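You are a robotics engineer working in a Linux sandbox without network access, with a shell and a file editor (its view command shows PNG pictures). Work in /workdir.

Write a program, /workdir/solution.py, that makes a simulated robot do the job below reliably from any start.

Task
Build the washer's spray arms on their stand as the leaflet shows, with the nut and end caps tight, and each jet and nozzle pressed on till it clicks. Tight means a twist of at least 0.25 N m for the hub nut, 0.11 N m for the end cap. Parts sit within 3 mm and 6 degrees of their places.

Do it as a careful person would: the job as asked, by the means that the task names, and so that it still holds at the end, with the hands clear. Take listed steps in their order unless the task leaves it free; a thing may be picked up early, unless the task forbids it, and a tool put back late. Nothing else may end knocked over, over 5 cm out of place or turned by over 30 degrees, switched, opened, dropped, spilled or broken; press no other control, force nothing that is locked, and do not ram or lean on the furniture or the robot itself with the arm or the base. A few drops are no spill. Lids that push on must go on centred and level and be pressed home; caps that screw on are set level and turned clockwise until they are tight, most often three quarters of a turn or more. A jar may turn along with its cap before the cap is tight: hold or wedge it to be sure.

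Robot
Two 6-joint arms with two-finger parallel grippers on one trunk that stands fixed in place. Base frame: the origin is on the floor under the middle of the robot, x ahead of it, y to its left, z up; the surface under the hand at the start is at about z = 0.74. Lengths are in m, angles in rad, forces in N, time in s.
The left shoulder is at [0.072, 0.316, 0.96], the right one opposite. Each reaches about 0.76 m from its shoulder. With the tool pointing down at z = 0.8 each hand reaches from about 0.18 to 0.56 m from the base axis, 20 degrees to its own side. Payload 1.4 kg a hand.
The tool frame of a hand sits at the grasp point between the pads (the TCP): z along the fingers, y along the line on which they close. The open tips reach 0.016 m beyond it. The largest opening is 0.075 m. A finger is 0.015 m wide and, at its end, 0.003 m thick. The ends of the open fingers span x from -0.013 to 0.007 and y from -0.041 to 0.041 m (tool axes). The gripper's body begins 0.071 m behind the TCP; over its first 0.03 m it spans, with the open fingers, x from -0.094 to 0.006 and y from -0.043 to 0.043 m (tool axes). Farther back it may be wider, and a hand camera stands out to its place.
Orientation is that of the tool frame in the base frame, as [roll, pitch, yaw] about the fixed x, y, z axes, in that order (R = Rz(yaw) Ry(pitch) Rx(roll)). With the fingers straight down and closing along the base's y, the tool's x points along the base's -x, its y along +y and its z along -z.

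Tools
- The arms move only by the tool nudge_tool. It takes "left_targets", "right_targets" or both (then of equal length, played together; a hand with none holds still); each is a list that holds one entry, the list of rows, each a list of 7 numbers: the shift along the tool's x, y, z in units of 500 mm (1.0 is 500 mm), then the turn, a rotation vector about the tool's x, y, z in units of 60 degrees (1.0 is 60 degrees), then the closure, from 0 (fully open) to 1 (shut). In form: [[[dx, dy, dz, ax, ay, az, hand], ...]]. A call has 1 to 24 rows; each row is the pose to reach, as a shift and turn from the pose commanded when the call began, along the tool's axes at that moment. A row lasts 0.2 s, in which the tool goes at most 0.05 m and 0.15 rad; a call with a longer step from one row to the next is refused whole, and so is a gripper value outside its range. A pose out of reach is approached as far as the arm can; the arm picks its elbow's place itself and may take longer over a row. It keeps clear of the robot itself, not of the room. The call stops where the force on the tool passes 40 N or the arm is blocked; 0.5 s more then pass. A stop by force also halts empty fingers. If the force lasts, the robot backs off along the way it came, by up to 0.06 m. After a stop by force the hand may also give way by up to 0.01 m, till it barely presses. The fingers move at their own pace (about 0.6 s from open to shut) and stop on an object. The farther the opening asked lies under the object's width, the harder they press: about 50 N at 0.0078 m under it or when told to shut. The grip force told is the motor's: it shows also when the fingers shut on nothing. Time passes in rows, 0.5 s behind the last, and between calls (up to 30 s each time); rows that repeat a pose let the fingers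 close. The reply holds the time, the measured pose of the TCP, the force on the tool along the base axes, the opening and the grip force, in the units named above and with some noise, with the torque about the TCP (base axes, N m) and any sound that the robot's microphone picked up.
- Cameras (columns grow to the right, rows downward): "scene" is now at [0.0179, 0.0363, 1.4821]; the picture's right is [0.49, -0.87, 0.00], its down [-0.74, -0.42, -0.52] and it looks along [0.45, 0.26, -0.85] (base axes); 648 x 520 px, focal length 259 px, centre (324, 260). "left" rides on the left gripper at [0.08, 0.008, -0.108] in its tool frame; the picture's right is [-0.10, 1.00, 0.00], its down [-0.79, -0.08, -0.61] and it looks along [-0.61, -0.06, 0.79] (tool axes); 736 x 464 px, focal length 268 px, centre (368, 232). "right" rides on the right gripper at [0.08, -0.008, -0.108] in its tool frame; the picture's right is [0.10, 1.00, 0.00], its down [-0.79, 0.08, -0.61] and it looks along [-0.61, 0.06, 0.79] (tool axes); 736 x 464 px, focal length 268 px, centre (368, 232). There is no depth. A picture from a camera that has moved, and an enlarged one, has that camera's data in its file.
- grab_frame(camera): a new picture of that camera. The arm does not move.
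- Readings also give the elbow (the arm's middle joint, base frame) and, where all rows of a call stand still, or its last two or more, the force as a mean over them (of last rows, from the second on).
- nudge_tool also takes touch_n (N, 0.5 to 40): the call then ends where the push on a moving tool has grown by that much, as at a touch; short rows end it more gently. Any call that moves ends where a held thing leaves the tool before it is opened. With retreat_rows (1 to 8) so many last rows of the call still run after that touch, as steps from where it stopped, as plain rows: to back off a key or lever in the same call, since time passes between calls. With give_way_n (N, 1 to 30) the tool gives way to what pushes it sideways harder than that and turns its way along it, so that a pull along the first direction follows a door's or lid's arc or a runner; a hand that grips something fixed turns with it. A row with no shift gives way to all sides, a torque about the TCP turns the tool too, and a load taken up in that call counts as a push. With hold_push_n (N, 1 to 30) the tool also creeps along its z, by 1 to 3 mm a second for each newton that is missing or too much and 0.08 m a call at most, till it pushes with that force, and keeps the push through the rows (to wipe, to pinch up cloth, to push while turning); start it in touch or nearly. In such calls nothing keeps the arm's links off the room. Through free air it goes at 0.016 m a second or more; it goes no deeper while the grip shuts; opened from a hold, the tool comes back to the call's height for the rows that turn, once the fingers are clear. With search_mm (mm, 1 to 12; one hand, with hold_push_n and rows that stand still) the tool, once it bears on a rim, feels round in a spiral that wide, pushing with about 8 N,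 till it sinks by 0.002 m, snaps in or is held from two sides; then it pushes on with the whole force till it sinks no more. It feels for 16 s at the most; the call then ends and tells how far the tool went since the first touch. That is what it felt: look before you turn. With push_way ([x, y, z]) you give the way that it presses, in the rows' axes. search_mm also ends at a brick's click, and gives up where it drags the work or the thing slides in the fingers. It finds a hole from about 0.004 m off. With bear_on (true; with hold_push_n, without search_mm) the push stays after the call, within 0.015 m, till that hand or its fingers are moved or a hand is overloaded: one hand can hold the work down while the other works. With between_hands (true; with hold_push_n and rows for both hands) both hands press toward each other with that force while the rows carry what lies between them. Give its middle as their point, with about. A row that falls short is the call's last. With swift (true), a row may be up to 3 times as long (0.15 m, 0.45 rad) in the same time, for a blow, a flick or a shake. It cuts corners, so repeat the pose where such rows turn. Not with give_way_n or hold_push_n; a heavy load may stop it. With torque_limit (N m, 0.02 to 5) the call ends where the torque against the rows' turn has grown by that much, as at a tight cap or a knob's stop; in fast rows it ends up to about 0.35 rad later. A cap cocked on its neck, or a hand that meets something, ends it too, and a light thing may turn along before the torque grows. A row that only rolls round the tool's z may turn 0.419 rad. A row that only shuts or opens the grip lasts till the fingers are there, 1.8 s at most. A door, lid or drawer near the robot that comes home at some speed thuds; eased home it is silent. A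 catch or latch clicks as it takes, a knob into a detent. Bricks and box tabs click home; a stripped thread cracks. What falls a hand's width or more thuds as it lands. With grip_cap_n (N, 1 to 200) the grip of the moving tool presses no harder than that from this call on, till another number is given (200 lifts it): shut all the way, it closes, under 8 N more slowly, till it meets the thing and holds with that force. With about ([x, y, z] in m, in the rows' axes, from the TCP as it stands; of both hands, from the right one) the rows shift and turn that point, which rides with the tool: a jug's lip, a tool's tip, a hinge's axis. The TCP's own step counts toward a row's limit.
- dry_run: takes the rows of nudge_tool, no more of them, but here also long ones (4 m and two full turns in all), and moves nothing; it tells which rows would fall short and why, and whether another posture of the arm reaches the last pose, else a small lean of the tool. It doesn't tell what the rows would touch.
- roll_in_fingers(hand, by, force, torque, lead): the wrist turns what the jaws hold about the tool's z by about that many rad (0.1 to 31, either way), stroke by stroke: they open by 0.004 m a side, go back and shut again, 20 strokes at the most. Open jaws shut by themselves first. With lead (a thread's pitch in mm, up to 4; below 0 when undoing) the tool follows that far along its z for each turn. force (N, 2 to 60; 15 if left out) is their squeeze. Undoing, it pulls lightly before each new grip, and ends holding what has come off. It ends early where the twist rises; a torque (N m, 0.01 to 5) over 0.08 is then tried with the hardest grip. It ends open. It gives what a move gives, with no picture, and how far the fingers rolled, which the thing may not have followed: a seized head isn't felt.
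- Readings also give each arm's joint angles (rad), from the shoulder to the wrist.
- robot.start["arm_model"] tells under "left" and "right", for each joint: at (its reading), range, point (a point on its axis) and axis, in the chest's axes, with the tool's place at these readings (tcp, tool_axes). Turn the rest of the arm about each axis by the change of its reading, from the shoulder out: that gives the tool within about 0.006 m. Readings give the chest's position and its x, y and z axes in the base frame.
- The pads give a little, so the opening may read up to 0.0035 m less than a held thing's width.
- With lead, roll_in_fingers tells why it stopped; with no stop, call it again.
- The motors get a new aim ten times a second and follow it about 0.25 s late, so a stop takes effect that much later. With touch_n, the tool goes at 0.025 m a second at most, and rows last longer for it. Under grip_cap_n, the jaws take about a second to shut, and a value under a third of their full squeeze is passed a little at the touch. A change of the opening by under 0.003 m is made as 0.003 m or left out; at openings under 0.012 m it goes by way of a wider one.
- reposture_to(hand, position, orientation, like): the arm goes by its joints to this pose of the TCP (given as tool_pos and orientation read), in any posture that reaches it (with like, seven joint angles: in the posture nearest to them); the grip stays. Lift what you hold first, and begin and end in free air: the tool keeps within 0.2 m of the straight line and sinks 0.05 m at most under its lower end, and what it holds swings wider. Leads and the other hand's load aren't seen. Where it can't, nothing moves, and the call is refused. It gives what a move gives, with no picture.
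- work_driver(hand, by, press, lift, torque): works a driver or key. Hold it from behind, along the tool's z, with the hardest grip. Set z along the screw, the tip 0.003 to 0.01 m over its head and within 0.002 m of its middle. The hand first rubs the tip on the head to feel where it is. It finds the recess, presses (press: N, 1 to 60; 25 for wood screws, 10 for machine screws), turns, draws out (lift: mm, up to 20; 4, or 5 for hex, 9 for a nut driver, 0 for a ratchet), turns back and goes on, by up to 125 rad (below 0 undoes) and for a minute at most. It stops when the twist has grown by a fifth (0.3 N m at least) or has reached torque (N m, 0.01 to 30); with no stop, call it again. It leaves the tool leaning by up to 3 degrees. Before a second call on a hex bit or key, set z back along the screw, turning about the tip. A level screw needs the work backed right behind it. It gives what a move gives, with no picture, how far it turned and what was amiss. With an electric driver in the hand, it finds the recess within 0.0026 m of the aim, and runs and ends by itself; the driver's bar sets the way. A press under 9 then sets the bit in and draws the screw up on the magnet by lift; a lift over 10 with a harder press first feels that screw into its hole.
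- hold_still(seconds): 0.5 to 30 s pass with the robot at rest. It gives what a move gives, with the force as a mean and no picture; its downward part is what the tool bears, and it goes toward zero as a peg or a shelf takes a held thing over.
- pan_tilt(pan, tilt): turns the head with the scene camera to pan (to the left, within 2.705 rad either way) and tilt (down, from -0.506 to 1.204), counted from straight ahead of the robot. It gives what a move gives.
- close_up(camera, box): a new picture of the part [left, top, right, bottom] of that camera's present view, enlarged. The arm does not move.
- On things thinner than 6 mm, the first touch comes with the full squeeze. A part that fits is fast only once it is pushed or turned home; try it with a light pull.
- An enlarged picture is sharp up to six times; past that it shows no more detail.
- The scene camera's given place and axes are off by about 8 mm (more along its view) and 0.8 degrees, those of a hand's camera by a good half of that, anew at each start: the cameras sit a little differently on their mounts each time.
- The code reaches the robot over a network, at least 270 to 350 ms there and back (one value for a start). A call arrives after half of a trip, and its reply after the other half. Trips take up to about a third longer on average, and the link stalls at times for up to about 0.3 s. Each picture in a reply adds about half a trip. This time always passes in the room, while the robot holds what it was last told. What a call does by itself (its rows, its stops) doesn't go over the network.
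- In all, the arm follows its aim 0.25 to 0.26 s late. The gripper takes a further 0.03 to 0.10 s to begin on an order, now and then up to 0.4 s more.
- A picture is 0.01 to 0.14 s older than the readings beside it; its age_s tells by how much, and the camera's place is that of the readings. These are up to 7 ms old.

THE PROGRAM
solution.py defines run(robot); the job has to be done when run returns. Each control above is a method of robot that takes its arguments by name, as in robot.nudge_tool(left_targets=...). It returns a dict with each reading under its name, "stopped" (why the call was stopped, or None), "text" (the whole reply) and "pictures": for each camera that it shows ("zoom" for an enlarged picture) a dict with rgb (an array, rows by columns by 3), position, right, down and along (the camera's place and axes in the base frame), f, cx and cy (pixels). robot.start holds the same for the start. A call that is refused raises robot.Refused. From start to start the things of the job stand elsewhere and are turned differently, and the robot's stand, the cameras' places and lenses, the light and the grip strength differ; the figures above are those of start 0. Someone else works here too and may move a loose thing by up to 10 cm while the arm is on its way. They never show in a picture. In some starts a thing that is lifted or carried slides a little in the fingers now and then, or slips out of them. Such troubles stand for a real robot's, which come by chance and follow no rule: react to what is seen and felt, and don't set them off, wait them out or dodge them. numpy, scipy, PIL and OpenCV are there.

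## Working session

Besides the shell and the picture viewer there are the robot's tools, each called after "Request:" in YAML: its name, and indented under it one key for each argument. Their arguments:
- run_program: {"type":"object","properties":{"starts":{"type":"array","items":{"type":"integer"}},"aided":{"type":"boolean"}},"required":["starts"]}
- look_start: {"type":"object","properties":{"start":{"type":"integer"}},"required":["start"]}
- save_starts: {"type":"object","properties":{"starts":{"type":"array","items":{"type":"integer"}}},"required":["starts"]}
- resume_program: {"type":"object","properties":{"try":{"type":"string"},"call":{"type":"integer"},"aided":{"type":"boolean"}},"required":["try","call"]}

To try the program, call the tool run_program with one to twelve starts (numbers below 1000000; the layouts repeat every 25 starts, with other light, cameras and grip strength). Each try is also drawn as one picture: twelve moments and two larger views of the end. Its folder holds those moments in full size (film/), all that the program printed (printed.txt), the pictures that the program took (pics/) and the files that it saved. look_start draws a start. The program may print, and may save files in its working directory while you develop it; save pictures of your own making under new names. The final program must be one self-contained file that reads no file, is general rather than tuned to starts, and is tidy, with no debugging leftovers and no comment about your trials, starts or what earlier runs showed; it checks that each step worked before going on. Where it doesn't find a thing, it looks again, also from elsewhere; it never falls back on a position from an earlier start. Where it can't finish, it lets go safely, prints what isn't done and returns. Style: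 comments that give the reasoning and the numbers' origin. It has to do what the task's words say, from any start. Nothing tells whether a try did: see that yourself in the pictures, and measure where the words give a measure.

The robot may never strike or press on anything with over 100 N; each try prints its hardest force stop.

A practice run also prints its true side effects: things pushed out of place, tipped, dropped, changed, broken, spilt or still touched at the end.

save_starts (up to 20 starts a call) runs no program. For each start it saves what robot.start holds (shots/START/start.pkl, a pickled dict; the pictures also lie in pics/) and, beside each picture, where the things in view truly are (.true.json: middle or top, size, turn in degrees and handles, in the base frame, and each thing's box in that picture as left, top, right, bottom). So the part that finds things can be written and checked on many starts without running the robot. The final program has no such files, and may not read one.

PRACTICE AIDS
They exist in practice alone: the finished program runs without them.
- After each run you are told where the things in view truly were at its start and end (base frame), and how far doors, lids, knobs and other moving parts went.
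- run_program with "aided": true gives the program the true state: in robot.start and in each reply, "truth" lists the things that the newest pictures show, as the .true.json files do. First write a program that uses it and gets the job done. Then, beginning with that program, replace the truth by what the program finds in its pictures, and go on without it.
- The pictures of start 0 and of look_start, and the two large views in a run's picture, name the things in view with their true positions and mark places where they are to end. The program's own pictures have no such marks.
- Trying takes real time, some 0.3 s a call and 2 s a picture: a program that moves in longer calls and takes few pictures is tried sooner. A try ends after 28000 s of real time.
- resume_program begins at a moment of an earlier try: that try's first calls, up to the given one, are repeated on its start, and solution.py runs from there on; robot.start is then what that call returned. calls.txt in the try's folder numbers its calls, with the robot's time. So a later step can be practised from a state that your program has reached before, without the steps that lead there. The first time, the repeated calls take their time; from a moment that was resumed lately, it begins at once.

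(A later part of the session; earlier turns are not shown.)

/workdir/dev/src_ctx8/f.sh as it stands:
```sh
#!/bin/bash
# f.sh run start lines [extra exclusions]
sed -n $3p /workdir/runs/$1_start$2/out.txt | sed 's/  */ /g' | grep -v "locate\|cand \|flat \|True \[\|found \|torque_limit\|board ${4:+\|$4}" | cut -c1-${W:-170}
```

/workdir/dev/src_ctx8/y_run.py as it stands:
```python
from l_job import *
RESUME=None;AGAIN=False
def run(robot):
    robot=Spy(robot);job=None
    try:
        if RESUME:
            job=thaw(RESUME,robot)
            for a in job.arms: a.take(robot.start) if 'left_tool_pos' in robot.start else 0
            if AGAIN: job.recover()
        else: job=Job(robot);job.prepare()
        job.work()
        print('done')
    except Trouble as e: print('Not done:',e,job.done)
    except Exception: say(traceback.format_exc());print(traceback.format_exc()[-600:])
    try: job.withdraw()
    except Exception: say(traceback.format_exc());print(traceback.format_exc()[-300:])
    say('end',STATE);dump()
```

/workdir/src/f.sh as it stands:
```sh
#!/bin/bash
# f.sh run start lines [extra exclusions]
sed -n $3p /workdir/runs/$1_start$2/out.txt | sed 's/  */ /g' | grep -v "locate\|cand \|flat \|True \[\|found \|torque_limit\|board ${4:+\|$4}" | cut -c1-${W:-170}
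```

View /workdir/pics/a.png

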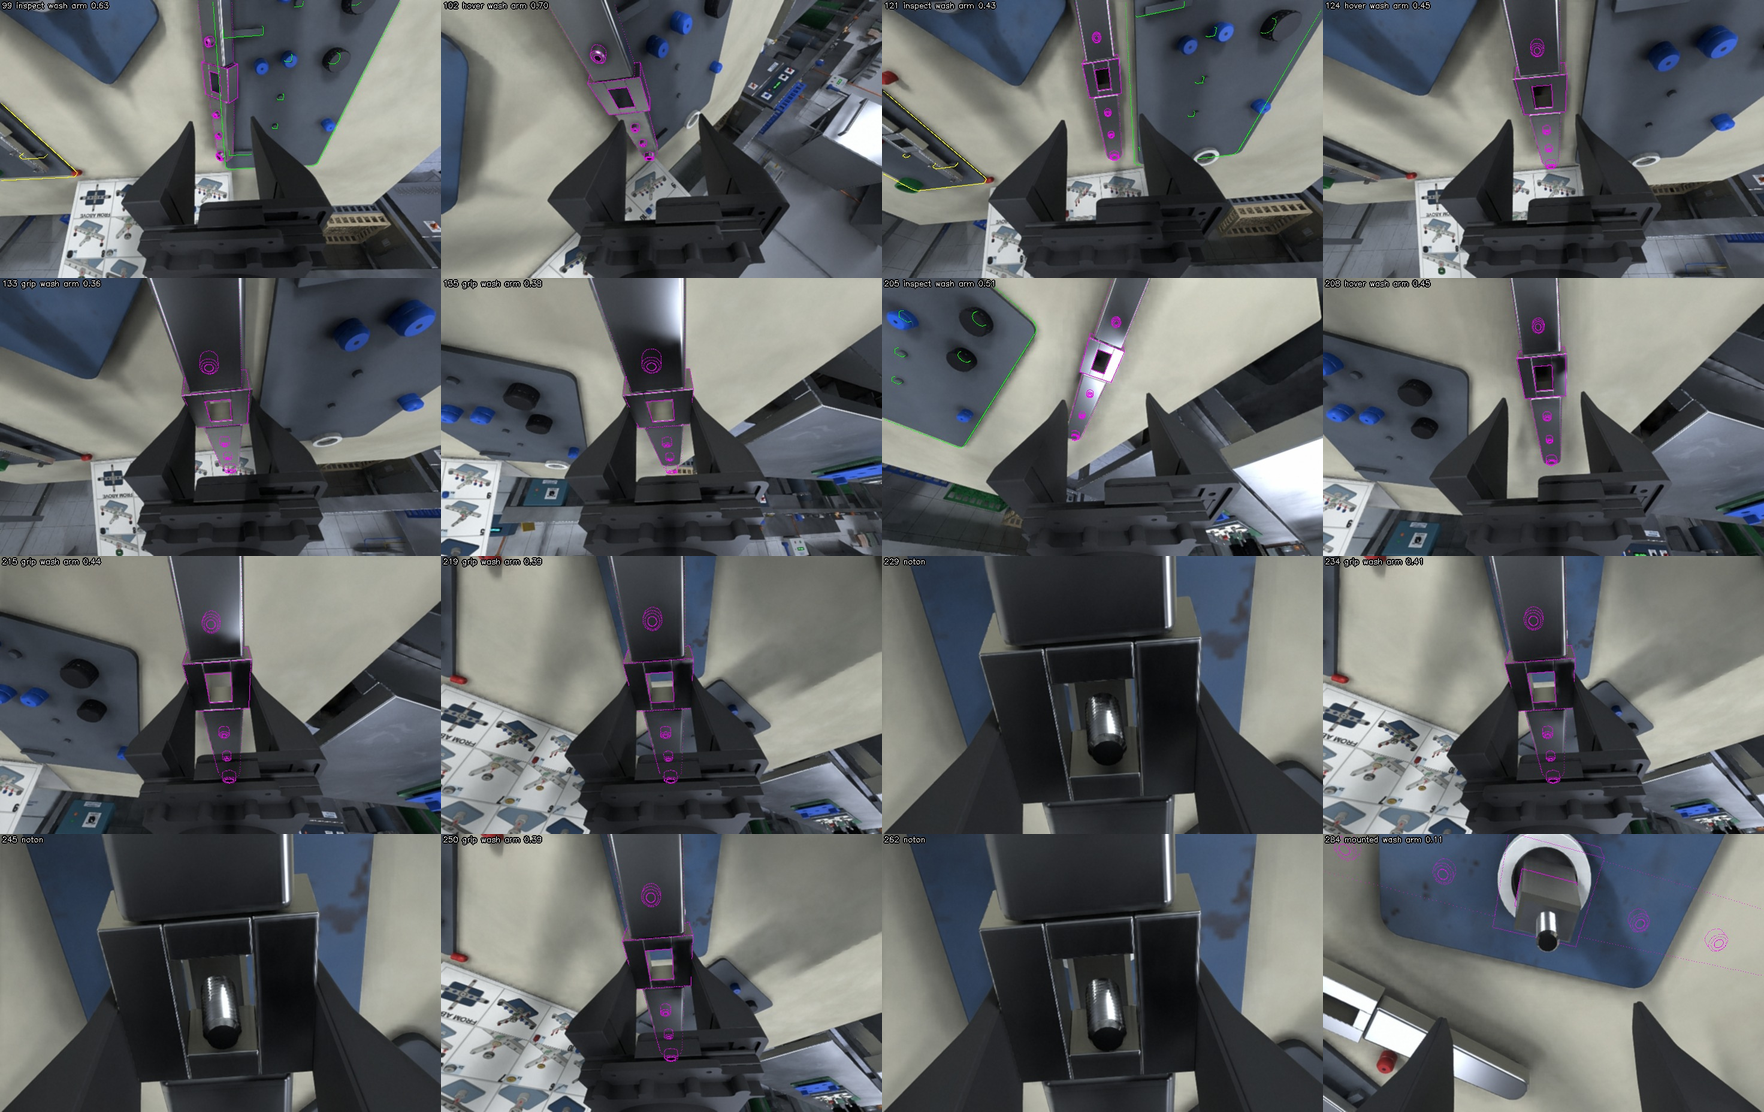

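```bash
cd /workdir/src; W=150 ./f.sh 031 2 '340,349' "stand \[\|truth\|calib\|settle\|dragged";  W=190 ./f.sh 031 2 '488,503' "stand \[\|truth\|calib\|dragged"; W=150 ./f.sh 031 14 '552,604' "stand \[\|truth\|calib\|settle\|dragged\|post" ; W=150 ./f.sh 031 14 '730,762' "stand \[\|truth\|calib\|settle\|dragged\|post"
```

```text
 plan hub nut 3.6 left tilts [10, 10] roomy 1 1 to None
 hover hub nut 0.72 [ 2.2 1.8 -0.5 0.1 0. 0.2]
 dip 13.4 -> [ 1.8 -1.7 3. ] [-3.7, 4.9, 2.5]
 dip 3.0 -> [ 0.9 -0.2 -0.7] [-3.4, 5.5, 1.7]
 shut 0.0367 53.2 [ 1. -0.3 -0.6 0.1 0.4 2.3]
 [306 nudge_tool 576s] {} ['stopped in row 6 (left hand): the held thing left the tool; the commanded pose is now the measured one']
SETBACK the left arm was stopped on its way [('fill', 2353), ('fetch', 2300), ('pick', 1574), ('line', 701), ('follow', 674)]
 grip end cap 0.82 0.92 change [ 0.2 -0. -0.1 -0.2 0.4 0. ] middle [-0.3 -0.2 13.1] width 0.0266
 settle [ 3.7 -3.1 0. -1.1 -0.8 0. ] [ 0. 0. -1.2 0. 0. 0.65]
 settled [-0.1 -0. 0. -0.8 -0.3 0. ] high 10.6
 guide [0.75, 0.75, 0.71, 0.7, 0.63, 0.57, 0.43] [0.76] [-2.2 -1.5 -0.8 0.2 0.1 -0.3] sd [0.4 0.2 0.8 0.3 0.2 0.1]
 dip 6.4 -> [ 4.2 -0.4 3.6] [-4.7, 3.6, 1.8]
 settle [-2.2 -1.7 0. -0.7 -0.4 0. ] [ 0. 0. 0. 0. 0. -3.4]
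 settled [-0.2 0.2 0. -0.3 -0.8 0. ] high 9.5
 dip 18.5 -> [ 0.4 -0.2 5.3] [-5.4, 6.3, 2.6]
 dip 5.3 -> [ 0.2 -0.2 4.9] [-8.8, 9.2, 3.2]
 entered [ 0.2 -0.2 4.9] [-8.8, 9.2, 3.2] 0.0266
 tighten left 230
 guide [0.67, 0.66, 0.65, 0.63, 0.58, 0.51, 0.49] [0.92] [-0.8 1. 0.1 0.1 0.2 -0.2] sd [0.3 0.1 0.8 0.3 0.3 0.1]
 mounted end cap 0.83 0.78 [ 0.7 0.2 7.4 -0.3 0.3 0.2] [0.26 0.31 0.31 0.31 0.31 0.37 0.48 0.73 0.84 0.84 0.82 0.8 0.58 0.38 0.29 0.24 0.2 ]
SETBACK out of reach [('fill', 2358), ('tighten', 1928), ('line', 701), ('angles', 612)]
=== checkpoint setback call 476 t 969
 dip 6.0 -> [-1.2 -0.2 -1.1] [-4.3, -1.3, 1.2]
 shut 0.0348 59.2 [-1.1 -0.2 -1.1 0.4 1. -1.8]
 grip thrust washer 0.8 0.9 change [-1.7 0.8 -0.4 -1.4 -0. 0.6] middle [-2.3 0.8 13.6] width 0.0348
 guide [0.71, 0.66, 0.57, 0.48, 0.43, 0.41, 0.36] [0.72, 0.72, 0.68, 0.74, 0.56, 0.52, 0.52] [-8.7 3.5 0. 0.1 -0.1 0.2] sd [0.1 0.1 0.1 0.1 0.2 0.1]
 grip thrust washer 0.81 0.91 change [-0.2 0.1 0.4 -0.2 -0. 0.1] middle [-2.4 0.9 14. ] width 0.0348
 dip -6.0 -> [-3.6 2.5 -0.4] [5.3, 5.9, -1.7]
 guide [0.3, 0.32, 0.25, 0.24, 0.24, 0.24, 0.22] [0.52, 0.48, 0.54, 0.46, 0.38, 0.56, 0.57] [ 8.6 0.3 -2.7 0.1 -0.3 -0.9] sd [0.2 0.1 0.2 0.2 0.2 0.1]
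 dip 15.4 -> [0.5 1.8 4.9] [-2.8, -2.4, 1.4]
 dip 19.9 -> [-1.8 1.4 10.9] [-6.0, -7.7, 4.8]
 dip 10.9 -> [-1.9 1.3 10.6] [-6.0, -8.5, 7.0]
 entered [-1.9 1.3 21.6] [-6.0, -8.5, 7.0] 0.0348
 NOT ON 0
 guide [0.69, 0.66, 0.51, 0.49, 0.42, 0.38, 0.36] [0.71, 0.71, 0.63, 0.74, 0.49, 0.49, 0.42] [-11.5 0.3 1.3 0.3 -0. 0.6] sd [0.1 0.1 0.1 0.1 0.2 0.1]
 grip thrust washer 0.83 0.88 change [-0.2 -0.1 -0.5 -0. 1.2 0.1] middle [-2.7 0.9 13.6] width 0.0348
 guide [0.24, 0.27, 0.26, 0.24, 0.23, 0.22, 0.22] [0.41, 0.43, 0.42, 0.49, 0.41, 0.44, 0.4] [ 6. 6.7 -3.8 0.1 -0.4 -1.3] sd [0.2 0.2 0.2 0.2 0.2 0.2]
 dip 16.4 -> [0.6 1.1 5. ] [-2.9, -2.8, 1.5]
 dip 20.0 -> [-1.3 0.2 10.8] [-4.3, -6.6, 5.2]
 dip 10.8 -> [-1.4 0.2 10.4] [-3.1, -4.3, 7.8]
 entered [-1.4 0.2 21.4] [-3.1, -4.3, 7.8] 0.0348
 NOT ON 1
 guide [0.71, 0.64, 0.57, 0.43, 0.4, 0.38, 0.33] [0.79] [-1.1 -9.4 0.1 0.1 0.3 0.4] sd [0.1 0.1 0.1 0.2 0.2 0.1]
 grip thrust washer 0.81 0.87 change [-0.2 -0. 0.3 0.4 0.8 -0.1] middle [-2.9 0.8 13.9] width 0.0348
 guide [0.54, 0.59, 0.48, 0.43, 0.33, 0.33, 0.28] [0.81] [ 4.3 -1. -1.7 -0.1 0.1 -0.6] sd [0.1 0.1 0.1 0.1 0.2 0.1]
 dip 17.4 -> [ 0.7 -0.9 9.3] [-3.1, -5.4, 3.3]
 dip 9.3 -> [ 0.7 -1. 9.1] [-5.1, -4.7, 6.1]
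 entered [ 0.7 -1. 20.1] [-5.1, -4.7, 6.1] 0.0348
 NOT ON 2
SETBACK the thrust washer does not go on [('fill', 2354), ('mount', 1855)]
 dip 6.1 -> [-8. -0.6 1.9] [-3.1, -3.4, -0.1]
 dip 11.0 -> [-2.6 -4.1 -4.6] [-6.5, -9.9, -2.5]
 dip 17.9 -> [ 0.3 0.7 13. ] [0.0, 0.0, 6.5]
 dip 13.0 -> [-0.4 0.6 12.8] [-8.9, -9.2, 5.7]
 entered [-0.4 0.6 20.3] [-8.9, -9.2, 5.7] 0.0372
 NOT ON 0
 guide [0.61, 0.57, 0.47, 0.46, 0.4, 0.33, 0.33] [0.76] [-11.3 -0.3 1.5 0.1 0.1 1.2] sd [0.1 0.1 0.1 0.1 0.2 0.1]
 grip hub nut 0.73 0.96 change [-1.1 0.1 -0.7 -0.3 -4.3 0. ] middle [-0.8 0.8 11.8] width 0.0372
 guide [0.47, 0.44, 0.44, 0.41, 0.34, 0.33, 0.28] [0.79] [-7.9 1.3 -0.9 -0.1 0.2 -0.5] sd [0.1 0.1 0.1 0.1 0.2 0.1]
 dip 21.2 -> [-0.7 0.2 1.6] [1.6, 2.7, 4.3]
 dip 1.6 -> [-1.2 0.3 1.6] [-4.2, -5.7, 1.0]
 entered [-1.2 0.3 9.1] [-4.2, -5.7, 1.0] 0.0374
 tighten left 230
 guide [0.37, 0.34, 0.33, 0.32, 0.32, 0.32, 0.31] [0.44, 0.36, 0.37, 0.37, 0.37, 0.42, 0.38] [11.1 2.6 10.4 -0.2 -0.1 -1.9] sd [0.2 0.2 0.4 0.3 0.3 0.
SETBACK the stand is not where it was [('fill', 2358), ('tighten', 1923), ('check', 1862), ('see_mounted', 1763), ('see_seat', 1746)]
```

```bash
cd /workdir/src; wc -l [a-p]_*.py harness.py y_run.py; cat a_geo.py b_vis.py
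```

```text
    80 a_geo.py
   278 b_vis.py
    89 c_parts.py
   346 d_arm.py
   219 e_plan.py
    77 f_cal.py
    91 g_find.py
   260 h_bench.py
   274 i_hands.py
   239 j_mount.py
   272 k_survey.py
   164 l_job.py
    66 harness.py
    17 y_run.py
  2472 total
import itertools

import cv2
import numpy as np
from scipy.spatial import ConvexHull
from scipy.spatial.transform import Rotation

MM, DEG = 1e-3, np.pi / 180
UP = np.array([0., 0., 1.])
TABLE = 0.74


class Trouble(Exception):
    """A step did not work out; the caller looks again and retries, or gives up."""


class OutOfReach(Trouble):
    """The hand cannot get as far as planned."""


# ---------------------------------------------------------------- geometry

def turn(axis, angle):
    """Rotation matrices about x, y or z (0, 1, 2); the angle may be an array."""
    i, j = (axis + 1) % 3, (axis + 2) % 3
    R = np.zeros(np.shape(angle) + (3, 3))
    R[..., axis, axis] = 1
    R[..., i, i] = R[..., j, j] = np.cos(angle)
    R[..., j, i] = np.sin(angle)
    R[..., i, j] = -np.sin(angle)
    return R


def rx(angle): return turn(0, angle)
def ry(angle): return turn(1, angle)
def rz(angle): return turn(2, angle)
def rotm(vector): return Rotation.from_rotvec(vector).as_matrix()
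def rotvec(R): return Rotation.from_matrix(R).as_rotvec()
def norm(v): return np.linalg.norm(v, axis=-1)
def unit(v): return v / np.maximum(norm(v), 1e-12)[..., None]
def angle_between(a, b): return np.arccos(np.clip(np.sum(unit(a) * unit(b), -1), -1, 1))
def heading_of(v): return np.arctan2(v[..., 1], v[..., 0])


def pose(R=np.eye(3), p=(0, 0, 0)):
    """4 x 4 poses from rotations and positions, which may be stacks."""
    T = np.zeros(np.broadcast_shapes(np.shape(R)[:-2], np.shape(p)[:-1]) + (4, 4))
    T[..., :3, :3], T[..., :3, 3], T[..., 3, 3] = R, p, 1
    return T


def inv(T):
    R = np.swapaxes(T[..., :3, :3], -1, -2)
    return pose(R, -(R @ T[..., :3, 3:])[..., 0])


def apply(T, X):
    """Points carried by one pose, or rows of points by a stack of poses."""
    origin = T[:3, 3] if T.ndim == 2 else T[..., None, :3, 3]
    return np.asarray(X) @ np.swapaxes(T[..., :3, :3], -1, -2) + origin


def shift(T, d): return pose(T[..., :3, :3], T[..., :3, 3] + d)
def moved(T, x): return pose(rotm(x[3:]) @ T[:3, :3], T[:3, 3] + x[:3])
def diff(T, T0): return np.r_[T[:3, 3] - T0[:3, 3], rotvec(T[:3, :3] @ T0[:3, :3].T)]
def blend(A, B, s): return moved(A, s * diff(B, A))


def steps(A, B, length, angle):
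    """Poses from behind A up to B, in steps no longer than these."""
    d = diff(B, A)
    n = int(max(norm(d[:3]) / length, norm(d[3:]) / angle)) + 1
    return [moved(A, d * (i + 1) / n) for i in range(n)]


def stiffness(R, shifts, turns):
    """Weight matrix of a pose that is known to these spreads along the axes R."""
    W = np.kron(np.eye(2), R)
    return W @ np.diag(np.r_[np.ones(3) * shifts, np.ones(3) * turns] ** -2.) @ W.T

from a_geo import *
# ---------------------------------------------------------------- shapes

CREASE, OUTLINE, HOLE = range(3)


class Solid:
    """A convex piece. Its edges show as the outline, and where it folds by more than `crease`."""

    def __init__(self, points, crease=0.5, weight=1.):
        hull = ConvexHull(points)
        self.points, self.weight = points[hull.vertices], weight
        self.planes = np.unique(hull.equations.round(6), axis=0)
        normals = hull.equations[:, :3]
        face, corner = np.divmod(np.arange(3 * len(normals)), 3)
        other = hull.neighbors.ravel()
        fold = angle_between(normals[face], normals[other])
        keep = (face < other) & (fold > 2e-3)
        face, corner = face[keep], corner[keep]
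        self.a, self.b = (points[hull.simplices[face, (corner + k) % 3]] for k in (1, 2))
        self.n1, self.n2, self.sharp = normals[face], normals[other[keep]], fold[keep] > crease

    def edges(self, eye):
        """Both ends, the outward direction and the sort of each edge that faces the eye."""
        f1, f2 = (np.sum((eye - self.a) * n, 1) > 0 for n in (self.n1, self.n2))
        k = (f1 != f2) | (f1 & f2 & self.sharp)
        return self.a[k], self.b[k], (self.n1 + self.n2)[k], np.where(f1 != f2, OUTLINE, CREASE)[k]

    def hides(self, X, eye):
        """Which lines of sight pass through the piece (shrunk by 0.2 mm, to spare its own skin)."""
        near = X @ self.planes[:, :3].T + self.planes[:, 3] + 0.2 * MM
        far = self.planes[:, :3] @ eye + self.planes[:, 3] + 0.2 * MM
        t = near / np.where(np.abs(near - far) < 1e-12, 1e-12, near - far)
        enter = np.where(near > 0, np.where(far > 0, 2, t), 0).max(1)
        leave = np.where((far > 0) & (near <= 0), t, 1).min(1)
        return enter < leave


class Rim:
    """A level loop on a face that looks up (facing 1), down (-1) or outward (0): the rim of a
    hole, or a groove. A blind hole is darker than the face."""

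    def __init__(self, points, facing=1, weight=2., blind=True):
        self.points, self.weight, self.sort = points, weight, HOLE if blind else CREASE
        self.normals = facing * UP if facing else unit(points - points.mean(0))

    def edges(self, eye):
        a, b = self.points, np.roll(self.points, -1, 0)
        k = np.sum(unit(eye - a) * self.normals, 1) > 0.15
        return a[k], b[k], (a.mean(0) - (a + b) / 2)[k], np.full(k.sum(), self.sort)

    def hides(self, X, eye):
        return np.zeros(len(X), bool)


# The builders take millimetres.
def circle(r, z, x=0., n=32):
    a = np.arange(n) * 2 * np.pi / n
    return np.c_[x + r * np.cos(a), r * np.sin(a), np.full(n, z)] * MM


def oblong(a, b, z, r=0.):
    """A rectangle of half sides a and b, its corners rounded by r."""
    t = np.linspace(0, np.pi / 2, 6 if r else 1)
    return np.vstack([np.c_[sx * (a - r) + r * np.cos(t + k * np.pi / 2),
                            sy * (b - r) + r * np.sin(t + k * np.pi / 2), np.full(len(t), z)]
                      for k, (sx, sy) in enumerate(((1, 1), (-1, 1), (-1, -1), (1, -1)))]) * MM


def lathe(*profile, x=0., n=32, **looks):
    return Solid(np.vstack([circle(r, z, x, n) for r, z in profile]), **looks)


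def stack(*layers, **looks):
    return Solid(np.vstack(layers), **looks)


# ---------------------------------------------------------------- pictures

def camera_pose(picture):
    axes = np.c_[picture['right'], picture['down'], picture['along']]
    return pose(rotm(rotvec(axes)), picture['position'])


class View:
    """A picture with its camera's pose, and the shapes known to stand in the way."""

    def __init__(self, image, f, centre, T, hiders=(), valid=None):
        self.image, self.f, self.centre, self.T = image, f, np.asarray(centre), T
        self.hiders, self.size = list(hiders), np.array(image.shape[1::-1])
        self.valid = np.ones(image.shape[:2], np.uint8) if valid is None else valid

    @classmethod
    def of(cls, picture, T, hiders=()):
        image = cv2.GaussianBlur(np.asarray(picture['rgb'], np.float32), (0, 0), 0.7)
        return cls(image, picture['f'], (picture['cx'] - 0.5, picture['cy'] - 0.5), T, hiders)

    @property
    def eye(self):
        return self.T[:3, 3]

    def project(self, X):
        c = apply(inv(self.T), X)
        return c[..., :2] / np.maximum(c[..., 2:], 1e-3) * self.f + self.centre

    def ray(self, uv):
        uv = (np.asarray(uv, float) - self.centre) / self.f
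        return np.concatenate([uv, np.ones_like(uv[..., :1])], -1) @ self.T[:3, :3].T

    def on_level(self, uv, z):
        d = self.ray(uv)
        return self.eye + d * (z - self.eye[2]) / d[..., 2:]

    def shows(self, uv):
        inside = np.all((uv > 2) & (uv < self.size - 3), -1)
        u, v = np.moveaxis(np.clip(uv, 0, self.size - 1).astype(int), -1, 0)
        return inside & (self.valid[v, u] > 0)

    def patch(self, X, half, grain, along=None):
        """What a camera at the same place would show round X, with `grain` metres a pixel: aimed
        at X, or along a given way. Straight down gives a plan, in which sizes are true."""
        along = unit(X - self.eye) if along is None else along
        down = unit(np.cross(along, self.T[:3, 0]))
        R = np.c_[np.cross(down, along), down, along]
        at, n = (X - self.eye) @ R / grain, 2 * int(half / grain) + 1
        lens = lambda f, c: np.array([[f, 0, c[0]], [0, f, c[1]], [0, 0, 1]])
        H = lens(self.f, self.centre) @ self.T[:3, :3].T @ R @ np.linalg.inv(lens(at[2], n // 2 - at))
        depth = max((X - self.eye) @ self.T[:3, 2], 0.05)
        smooth = cv2.GaussianBlur(self.image, (0, 0), 0.55 * self.f * grain / depth)
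        flags = cv2.INTER_LINEAR | cv2.WARP_INVERSE_MAP
        image = cv2.warpPerspective(smooth, H, (n, n), flags=flags, borderMode=cv2.BORDER_REPLICATE)
        valid = cv2.erode(cv2.warpPerspective(self.valid, H, (n, n), flags=flags), np.ones((5, 5)))
        view = View(image, at[2], n // 2 - at[:2], pose(R, self.eye), (), valid)
        for shape, T in self.hiders:
            corners = [view.project(apply(T, piece.points)) for piece in shape]
            pieces = [piece for piece, uv in zip(shape, corners) if uv.max(0).min() > 0 and uv.min(0).max() < n]
            view.hiders += [(pieces, T)] if pieces else []
        return view

    def behind(self, hiders):
        return View(self.image, self.f, self.centre, self.T, hiders, self.valid)


def sample(image, uv):
    m = uv.astype(np.float32).reshape(-1, uv.shape[-2], 2)
    out = cv2.remap(image, m[..., 0], m[..., 1], cv2.INTER_LINEAR, borderMode=cv2.BORDER_REPLICATE)
    return out.reshape(uv.shape[:-1] + image.shape[2:])


def visible_edges(shape, T, view, count):
    """Points spread over the edges that the view should show: on the shape, in the picture,
    the outward normal there, and the sort of edge."""
    eye = apply(inv(T), view.eye)
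    edges = [piece.edges(eye) for piece in shape]
    owner = np.repeat(np.arange(len(shape)), [len(e[0]) for e in edges])
    a, b, out, sort = (np.concatenate(column) for column in zip(*edges))
    if not len(a):
        return a, a[:, :2], a[:, :2], sort
    seen = norm(np.cross(b - a, unit(a - eye))) / norm(a - eye)
    length = np.r_[0, np.cumsum(seen * np.array([piece.weight for piece in shape])[owner])]
    at = (np.arange(count) + 0.5) / count * length[-1]
    k = np.searchsorted(length, at) - 1
    X = a[k] + (b - a)[k] * ((at - length[k]) / np.diff(length)[k])[:, None]
    W = apply(T, X)
    uv = view.project(W)
    along, outward = (view.project(apply(T, X + 1e-4 * unit(d[k]))) - uv for d in (b - a, out))
    normal = unit(along[:, ::-1] * [1, -1])
    normal[np.sum(normal * outward, 1) < 0] *= -1
    ok = view.shows(uv) & ((W - view.eye) @ view.T[:3, 2] > 0.02)
    for i, piece in enumerate(shape):
        test = ok & (owner[k] != i)
        ok[test] = ~piece.hides(X[test], eye)
    for other, place in view.hiders:
        there, from_there = apply(inv(place), W), apply(inv(place), view.eye)
        for piece in other:
            ok[ok] = ~piece.hides(there[ok], from_there)
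    return X[ok], uv[ok], normal[ok], sort[k][ok]


def gradient(image):
    return [cv2.Sobel(image, cv2.CV_32F, *d, scale=1 / 8) for d in ((1, 0), (0, 1))]


class Search:
    """Slides a shape's edges over a patch and rates how well their directions agree with the
    picture's, from 0 for chance to 1. Contrast counts only up to a few grey levels a pixel,
    so dim edges weigh as much as highlights. `tint` mixes the colours so that the part is
    brighter than its ground; then its outline has a known sign, as the rim of a hole has.
    The rating falls if less than the share `least` of the edges is in view."""

    def __init__(self, patch, tint=None, floor=1.5, least=0.125):
        self.patch, self.tinted, self.least = patch, tint is not None, least
        gx, gy = gradient(patch.image)
        power = (gx * gx + gy * gy).mean(2) + floor ** 2
        fields = [((gx * gx - gy * gy).mean(2) / power, 2 * (gx * gy).mean(2) / power)]
        for mix in (tint if self.tinted else (0, 0, 0), (1 / 3,) * 3):
            x, y = gx @ np.float32(mix), gy @ np.float32(mix)
            size = -np.sqrt(x * x + y * y + floor ** 2)
            fields.append((x / size, y / size))
        self.fields = [np.dstack(f) * patch.valid[..., None] for f in fields]

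    def map(self, shape, T, reach, count=160):
        """The rating for each shift by up to `reach` pixels."""
        _, uv, normal, sort = visible_edges(shape, T, self.patch, count)
        if not self.tinted:
            sort = np.where(sort == OUTLINE, CREASE, sort)
        doubled = np.c_[normal[:, 0] ** 2 - normal[:, 1] ** 2, 2 * normal.prod(1)]
        weights = np.where(sort[:, None] == CREASE, doubled, normal).astype(np.float32)
        fields = [np.pad(f, ((reach,) * 2, (reach,) * 2, (0, 0))) for f in self.fields]
        n = 2 * reach + 1
        total = np.zeros((n, n), np.float32)
        for (u, v), w, s in zip(np.rint(uv).astype(int), weights, sort):
            total += fields[s][v:v + n, u:u + n] @ w
        return total / max(len(uv), count * self.least)

    def best(self, shape, T, reach, count=160):
        """The best rating within `reach` metres across the line of sight, and its pose."""
        view = self.patch
        grain = (T[:3, 3] - view.eye) @ view.T[:3, 2] / view.f
        pixels = int(reach / grain)
        rating = self.map(shape, T, pixels, count)
        v, u = np.unravel_index(rating.argmax(), rating.shape)
        return rating.max(), shift(T, view.T[:3, :2] @ [u - pixels, v - pixels] * grain)


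def nearest_edges(view, uv, normal, sort, reach, tint):
    """The sharpest edge within `reach` pixels across each point, nearer ones preferred;
    and its strength in grey levels a pixel."""
    step = max(0.5, reach / 16)
    d = np.arange(-reach - 2 * step, reach + 2.01 * step, step)
    line = uv[:, None] + d[:, None] * normal[:, None]
    aside = max(1, step) * normal[:, None, ::-1] * [-1, 1]
    profile = sum(sample(view.image, line + k * aside) for k in (-1, 0, 1)) / 3
    drop = (profile[:, :-2] - profile[:, 2:]) / 2 / min(step, 1.5)
    slope = norm(drop) / np.sqrt(3)
    slope[sort == HOLE] = np.maximum(drop[sort == HOLE].mean(2), 0)
    if tint is not None:
        slope[sort == OUTLINE] = np.maximum(drop[sort == OUTLINE] @ tint, 0)
    d, mid = d[2:-2], slope[:, 1:-1]
    peak = (mid >= slope[:, :-2]) & (mid > slope[:, 2:])
    k = np.where(peak, np.sqrt(mid) * np.exp(-0.7 * (d / reach) ** 2), 0).argmax(1)
    rows = np.arange(len(k))
    left, top, right = (slope[rows, k + i] for i in range(3))
    fine = np.clip(0.5 * (left - right) / np.minimum(left - 2 * top + right, -1e-6), -0.5, 0.5)
    return uv + (d[k] + step * fine)[:, None] * normal, np.where(peak[rows, k], top, 0)


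def refine(views, shape, T, expected, prior, reaches, tint=None, count=300):
    """Pulls the pose on to the pictures' edges, with an ever shorter reach (Gauss-Newton,
    with outliers weighed down). Gives the pose, the share of edge points met, and the
    pose's weight matrix."""
    H, share = prior, 0.
    for reach in reaches:
        found = []
        for view in views:
            X, uv, normal, sort = visible_edges(shape, T, view, count)
            if len(X) >= 8:
                pixels = max(2., reach * view.f / norm(apply(T, X.mean(0)) - view.eye))
                at, slope = nearest_edges(view, uv, normal, sort, pixels, tint)
                found.append((view, X, at, normal, np.clip(slope - 0.5, 0, 1), pixels))
        for tolerance in (0.6, 0.4, 0.25, 0.18) if found else ():
            H, pull, met = prior.copy(), -prior @ diff(T, expected), []
            for view, X, at, normal, trust, pixels in found:
                W = apply(T, X)
                miss = np.sum((at - view.project(W)) * normal, 1)
                c = apply(inv(view.T), W)
                g = np.c_[normal, -np.sum(normal * c[:, :2], 1) / c[:, 2]] * view.f / c[:, 2:]
                g = g @ view.T[:3, :3].T
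                J = np.c_[g, np.cross(W - T[:3, 3], g)]
                scale = max(0.5, pixels * tolerance)
                # Neighbouring points err alike, so a picture counts as 40 points at most.
                w = trust / (1 + (miss / scale) ** 2) ** 2 / scale ** 2 * min(1, 40 / len(miss))
                H += J.T @ (J * w[:, None])
                pull += J.T @ (miss * w)
                met.append((np.abs(miss) < max(1., 0.3 * pixels)) & (trust > 0.3))
            T, share = moved(T, np.linalg.solve(H, pull)), np.concatenate(met).mean()
    return T, share, H
```

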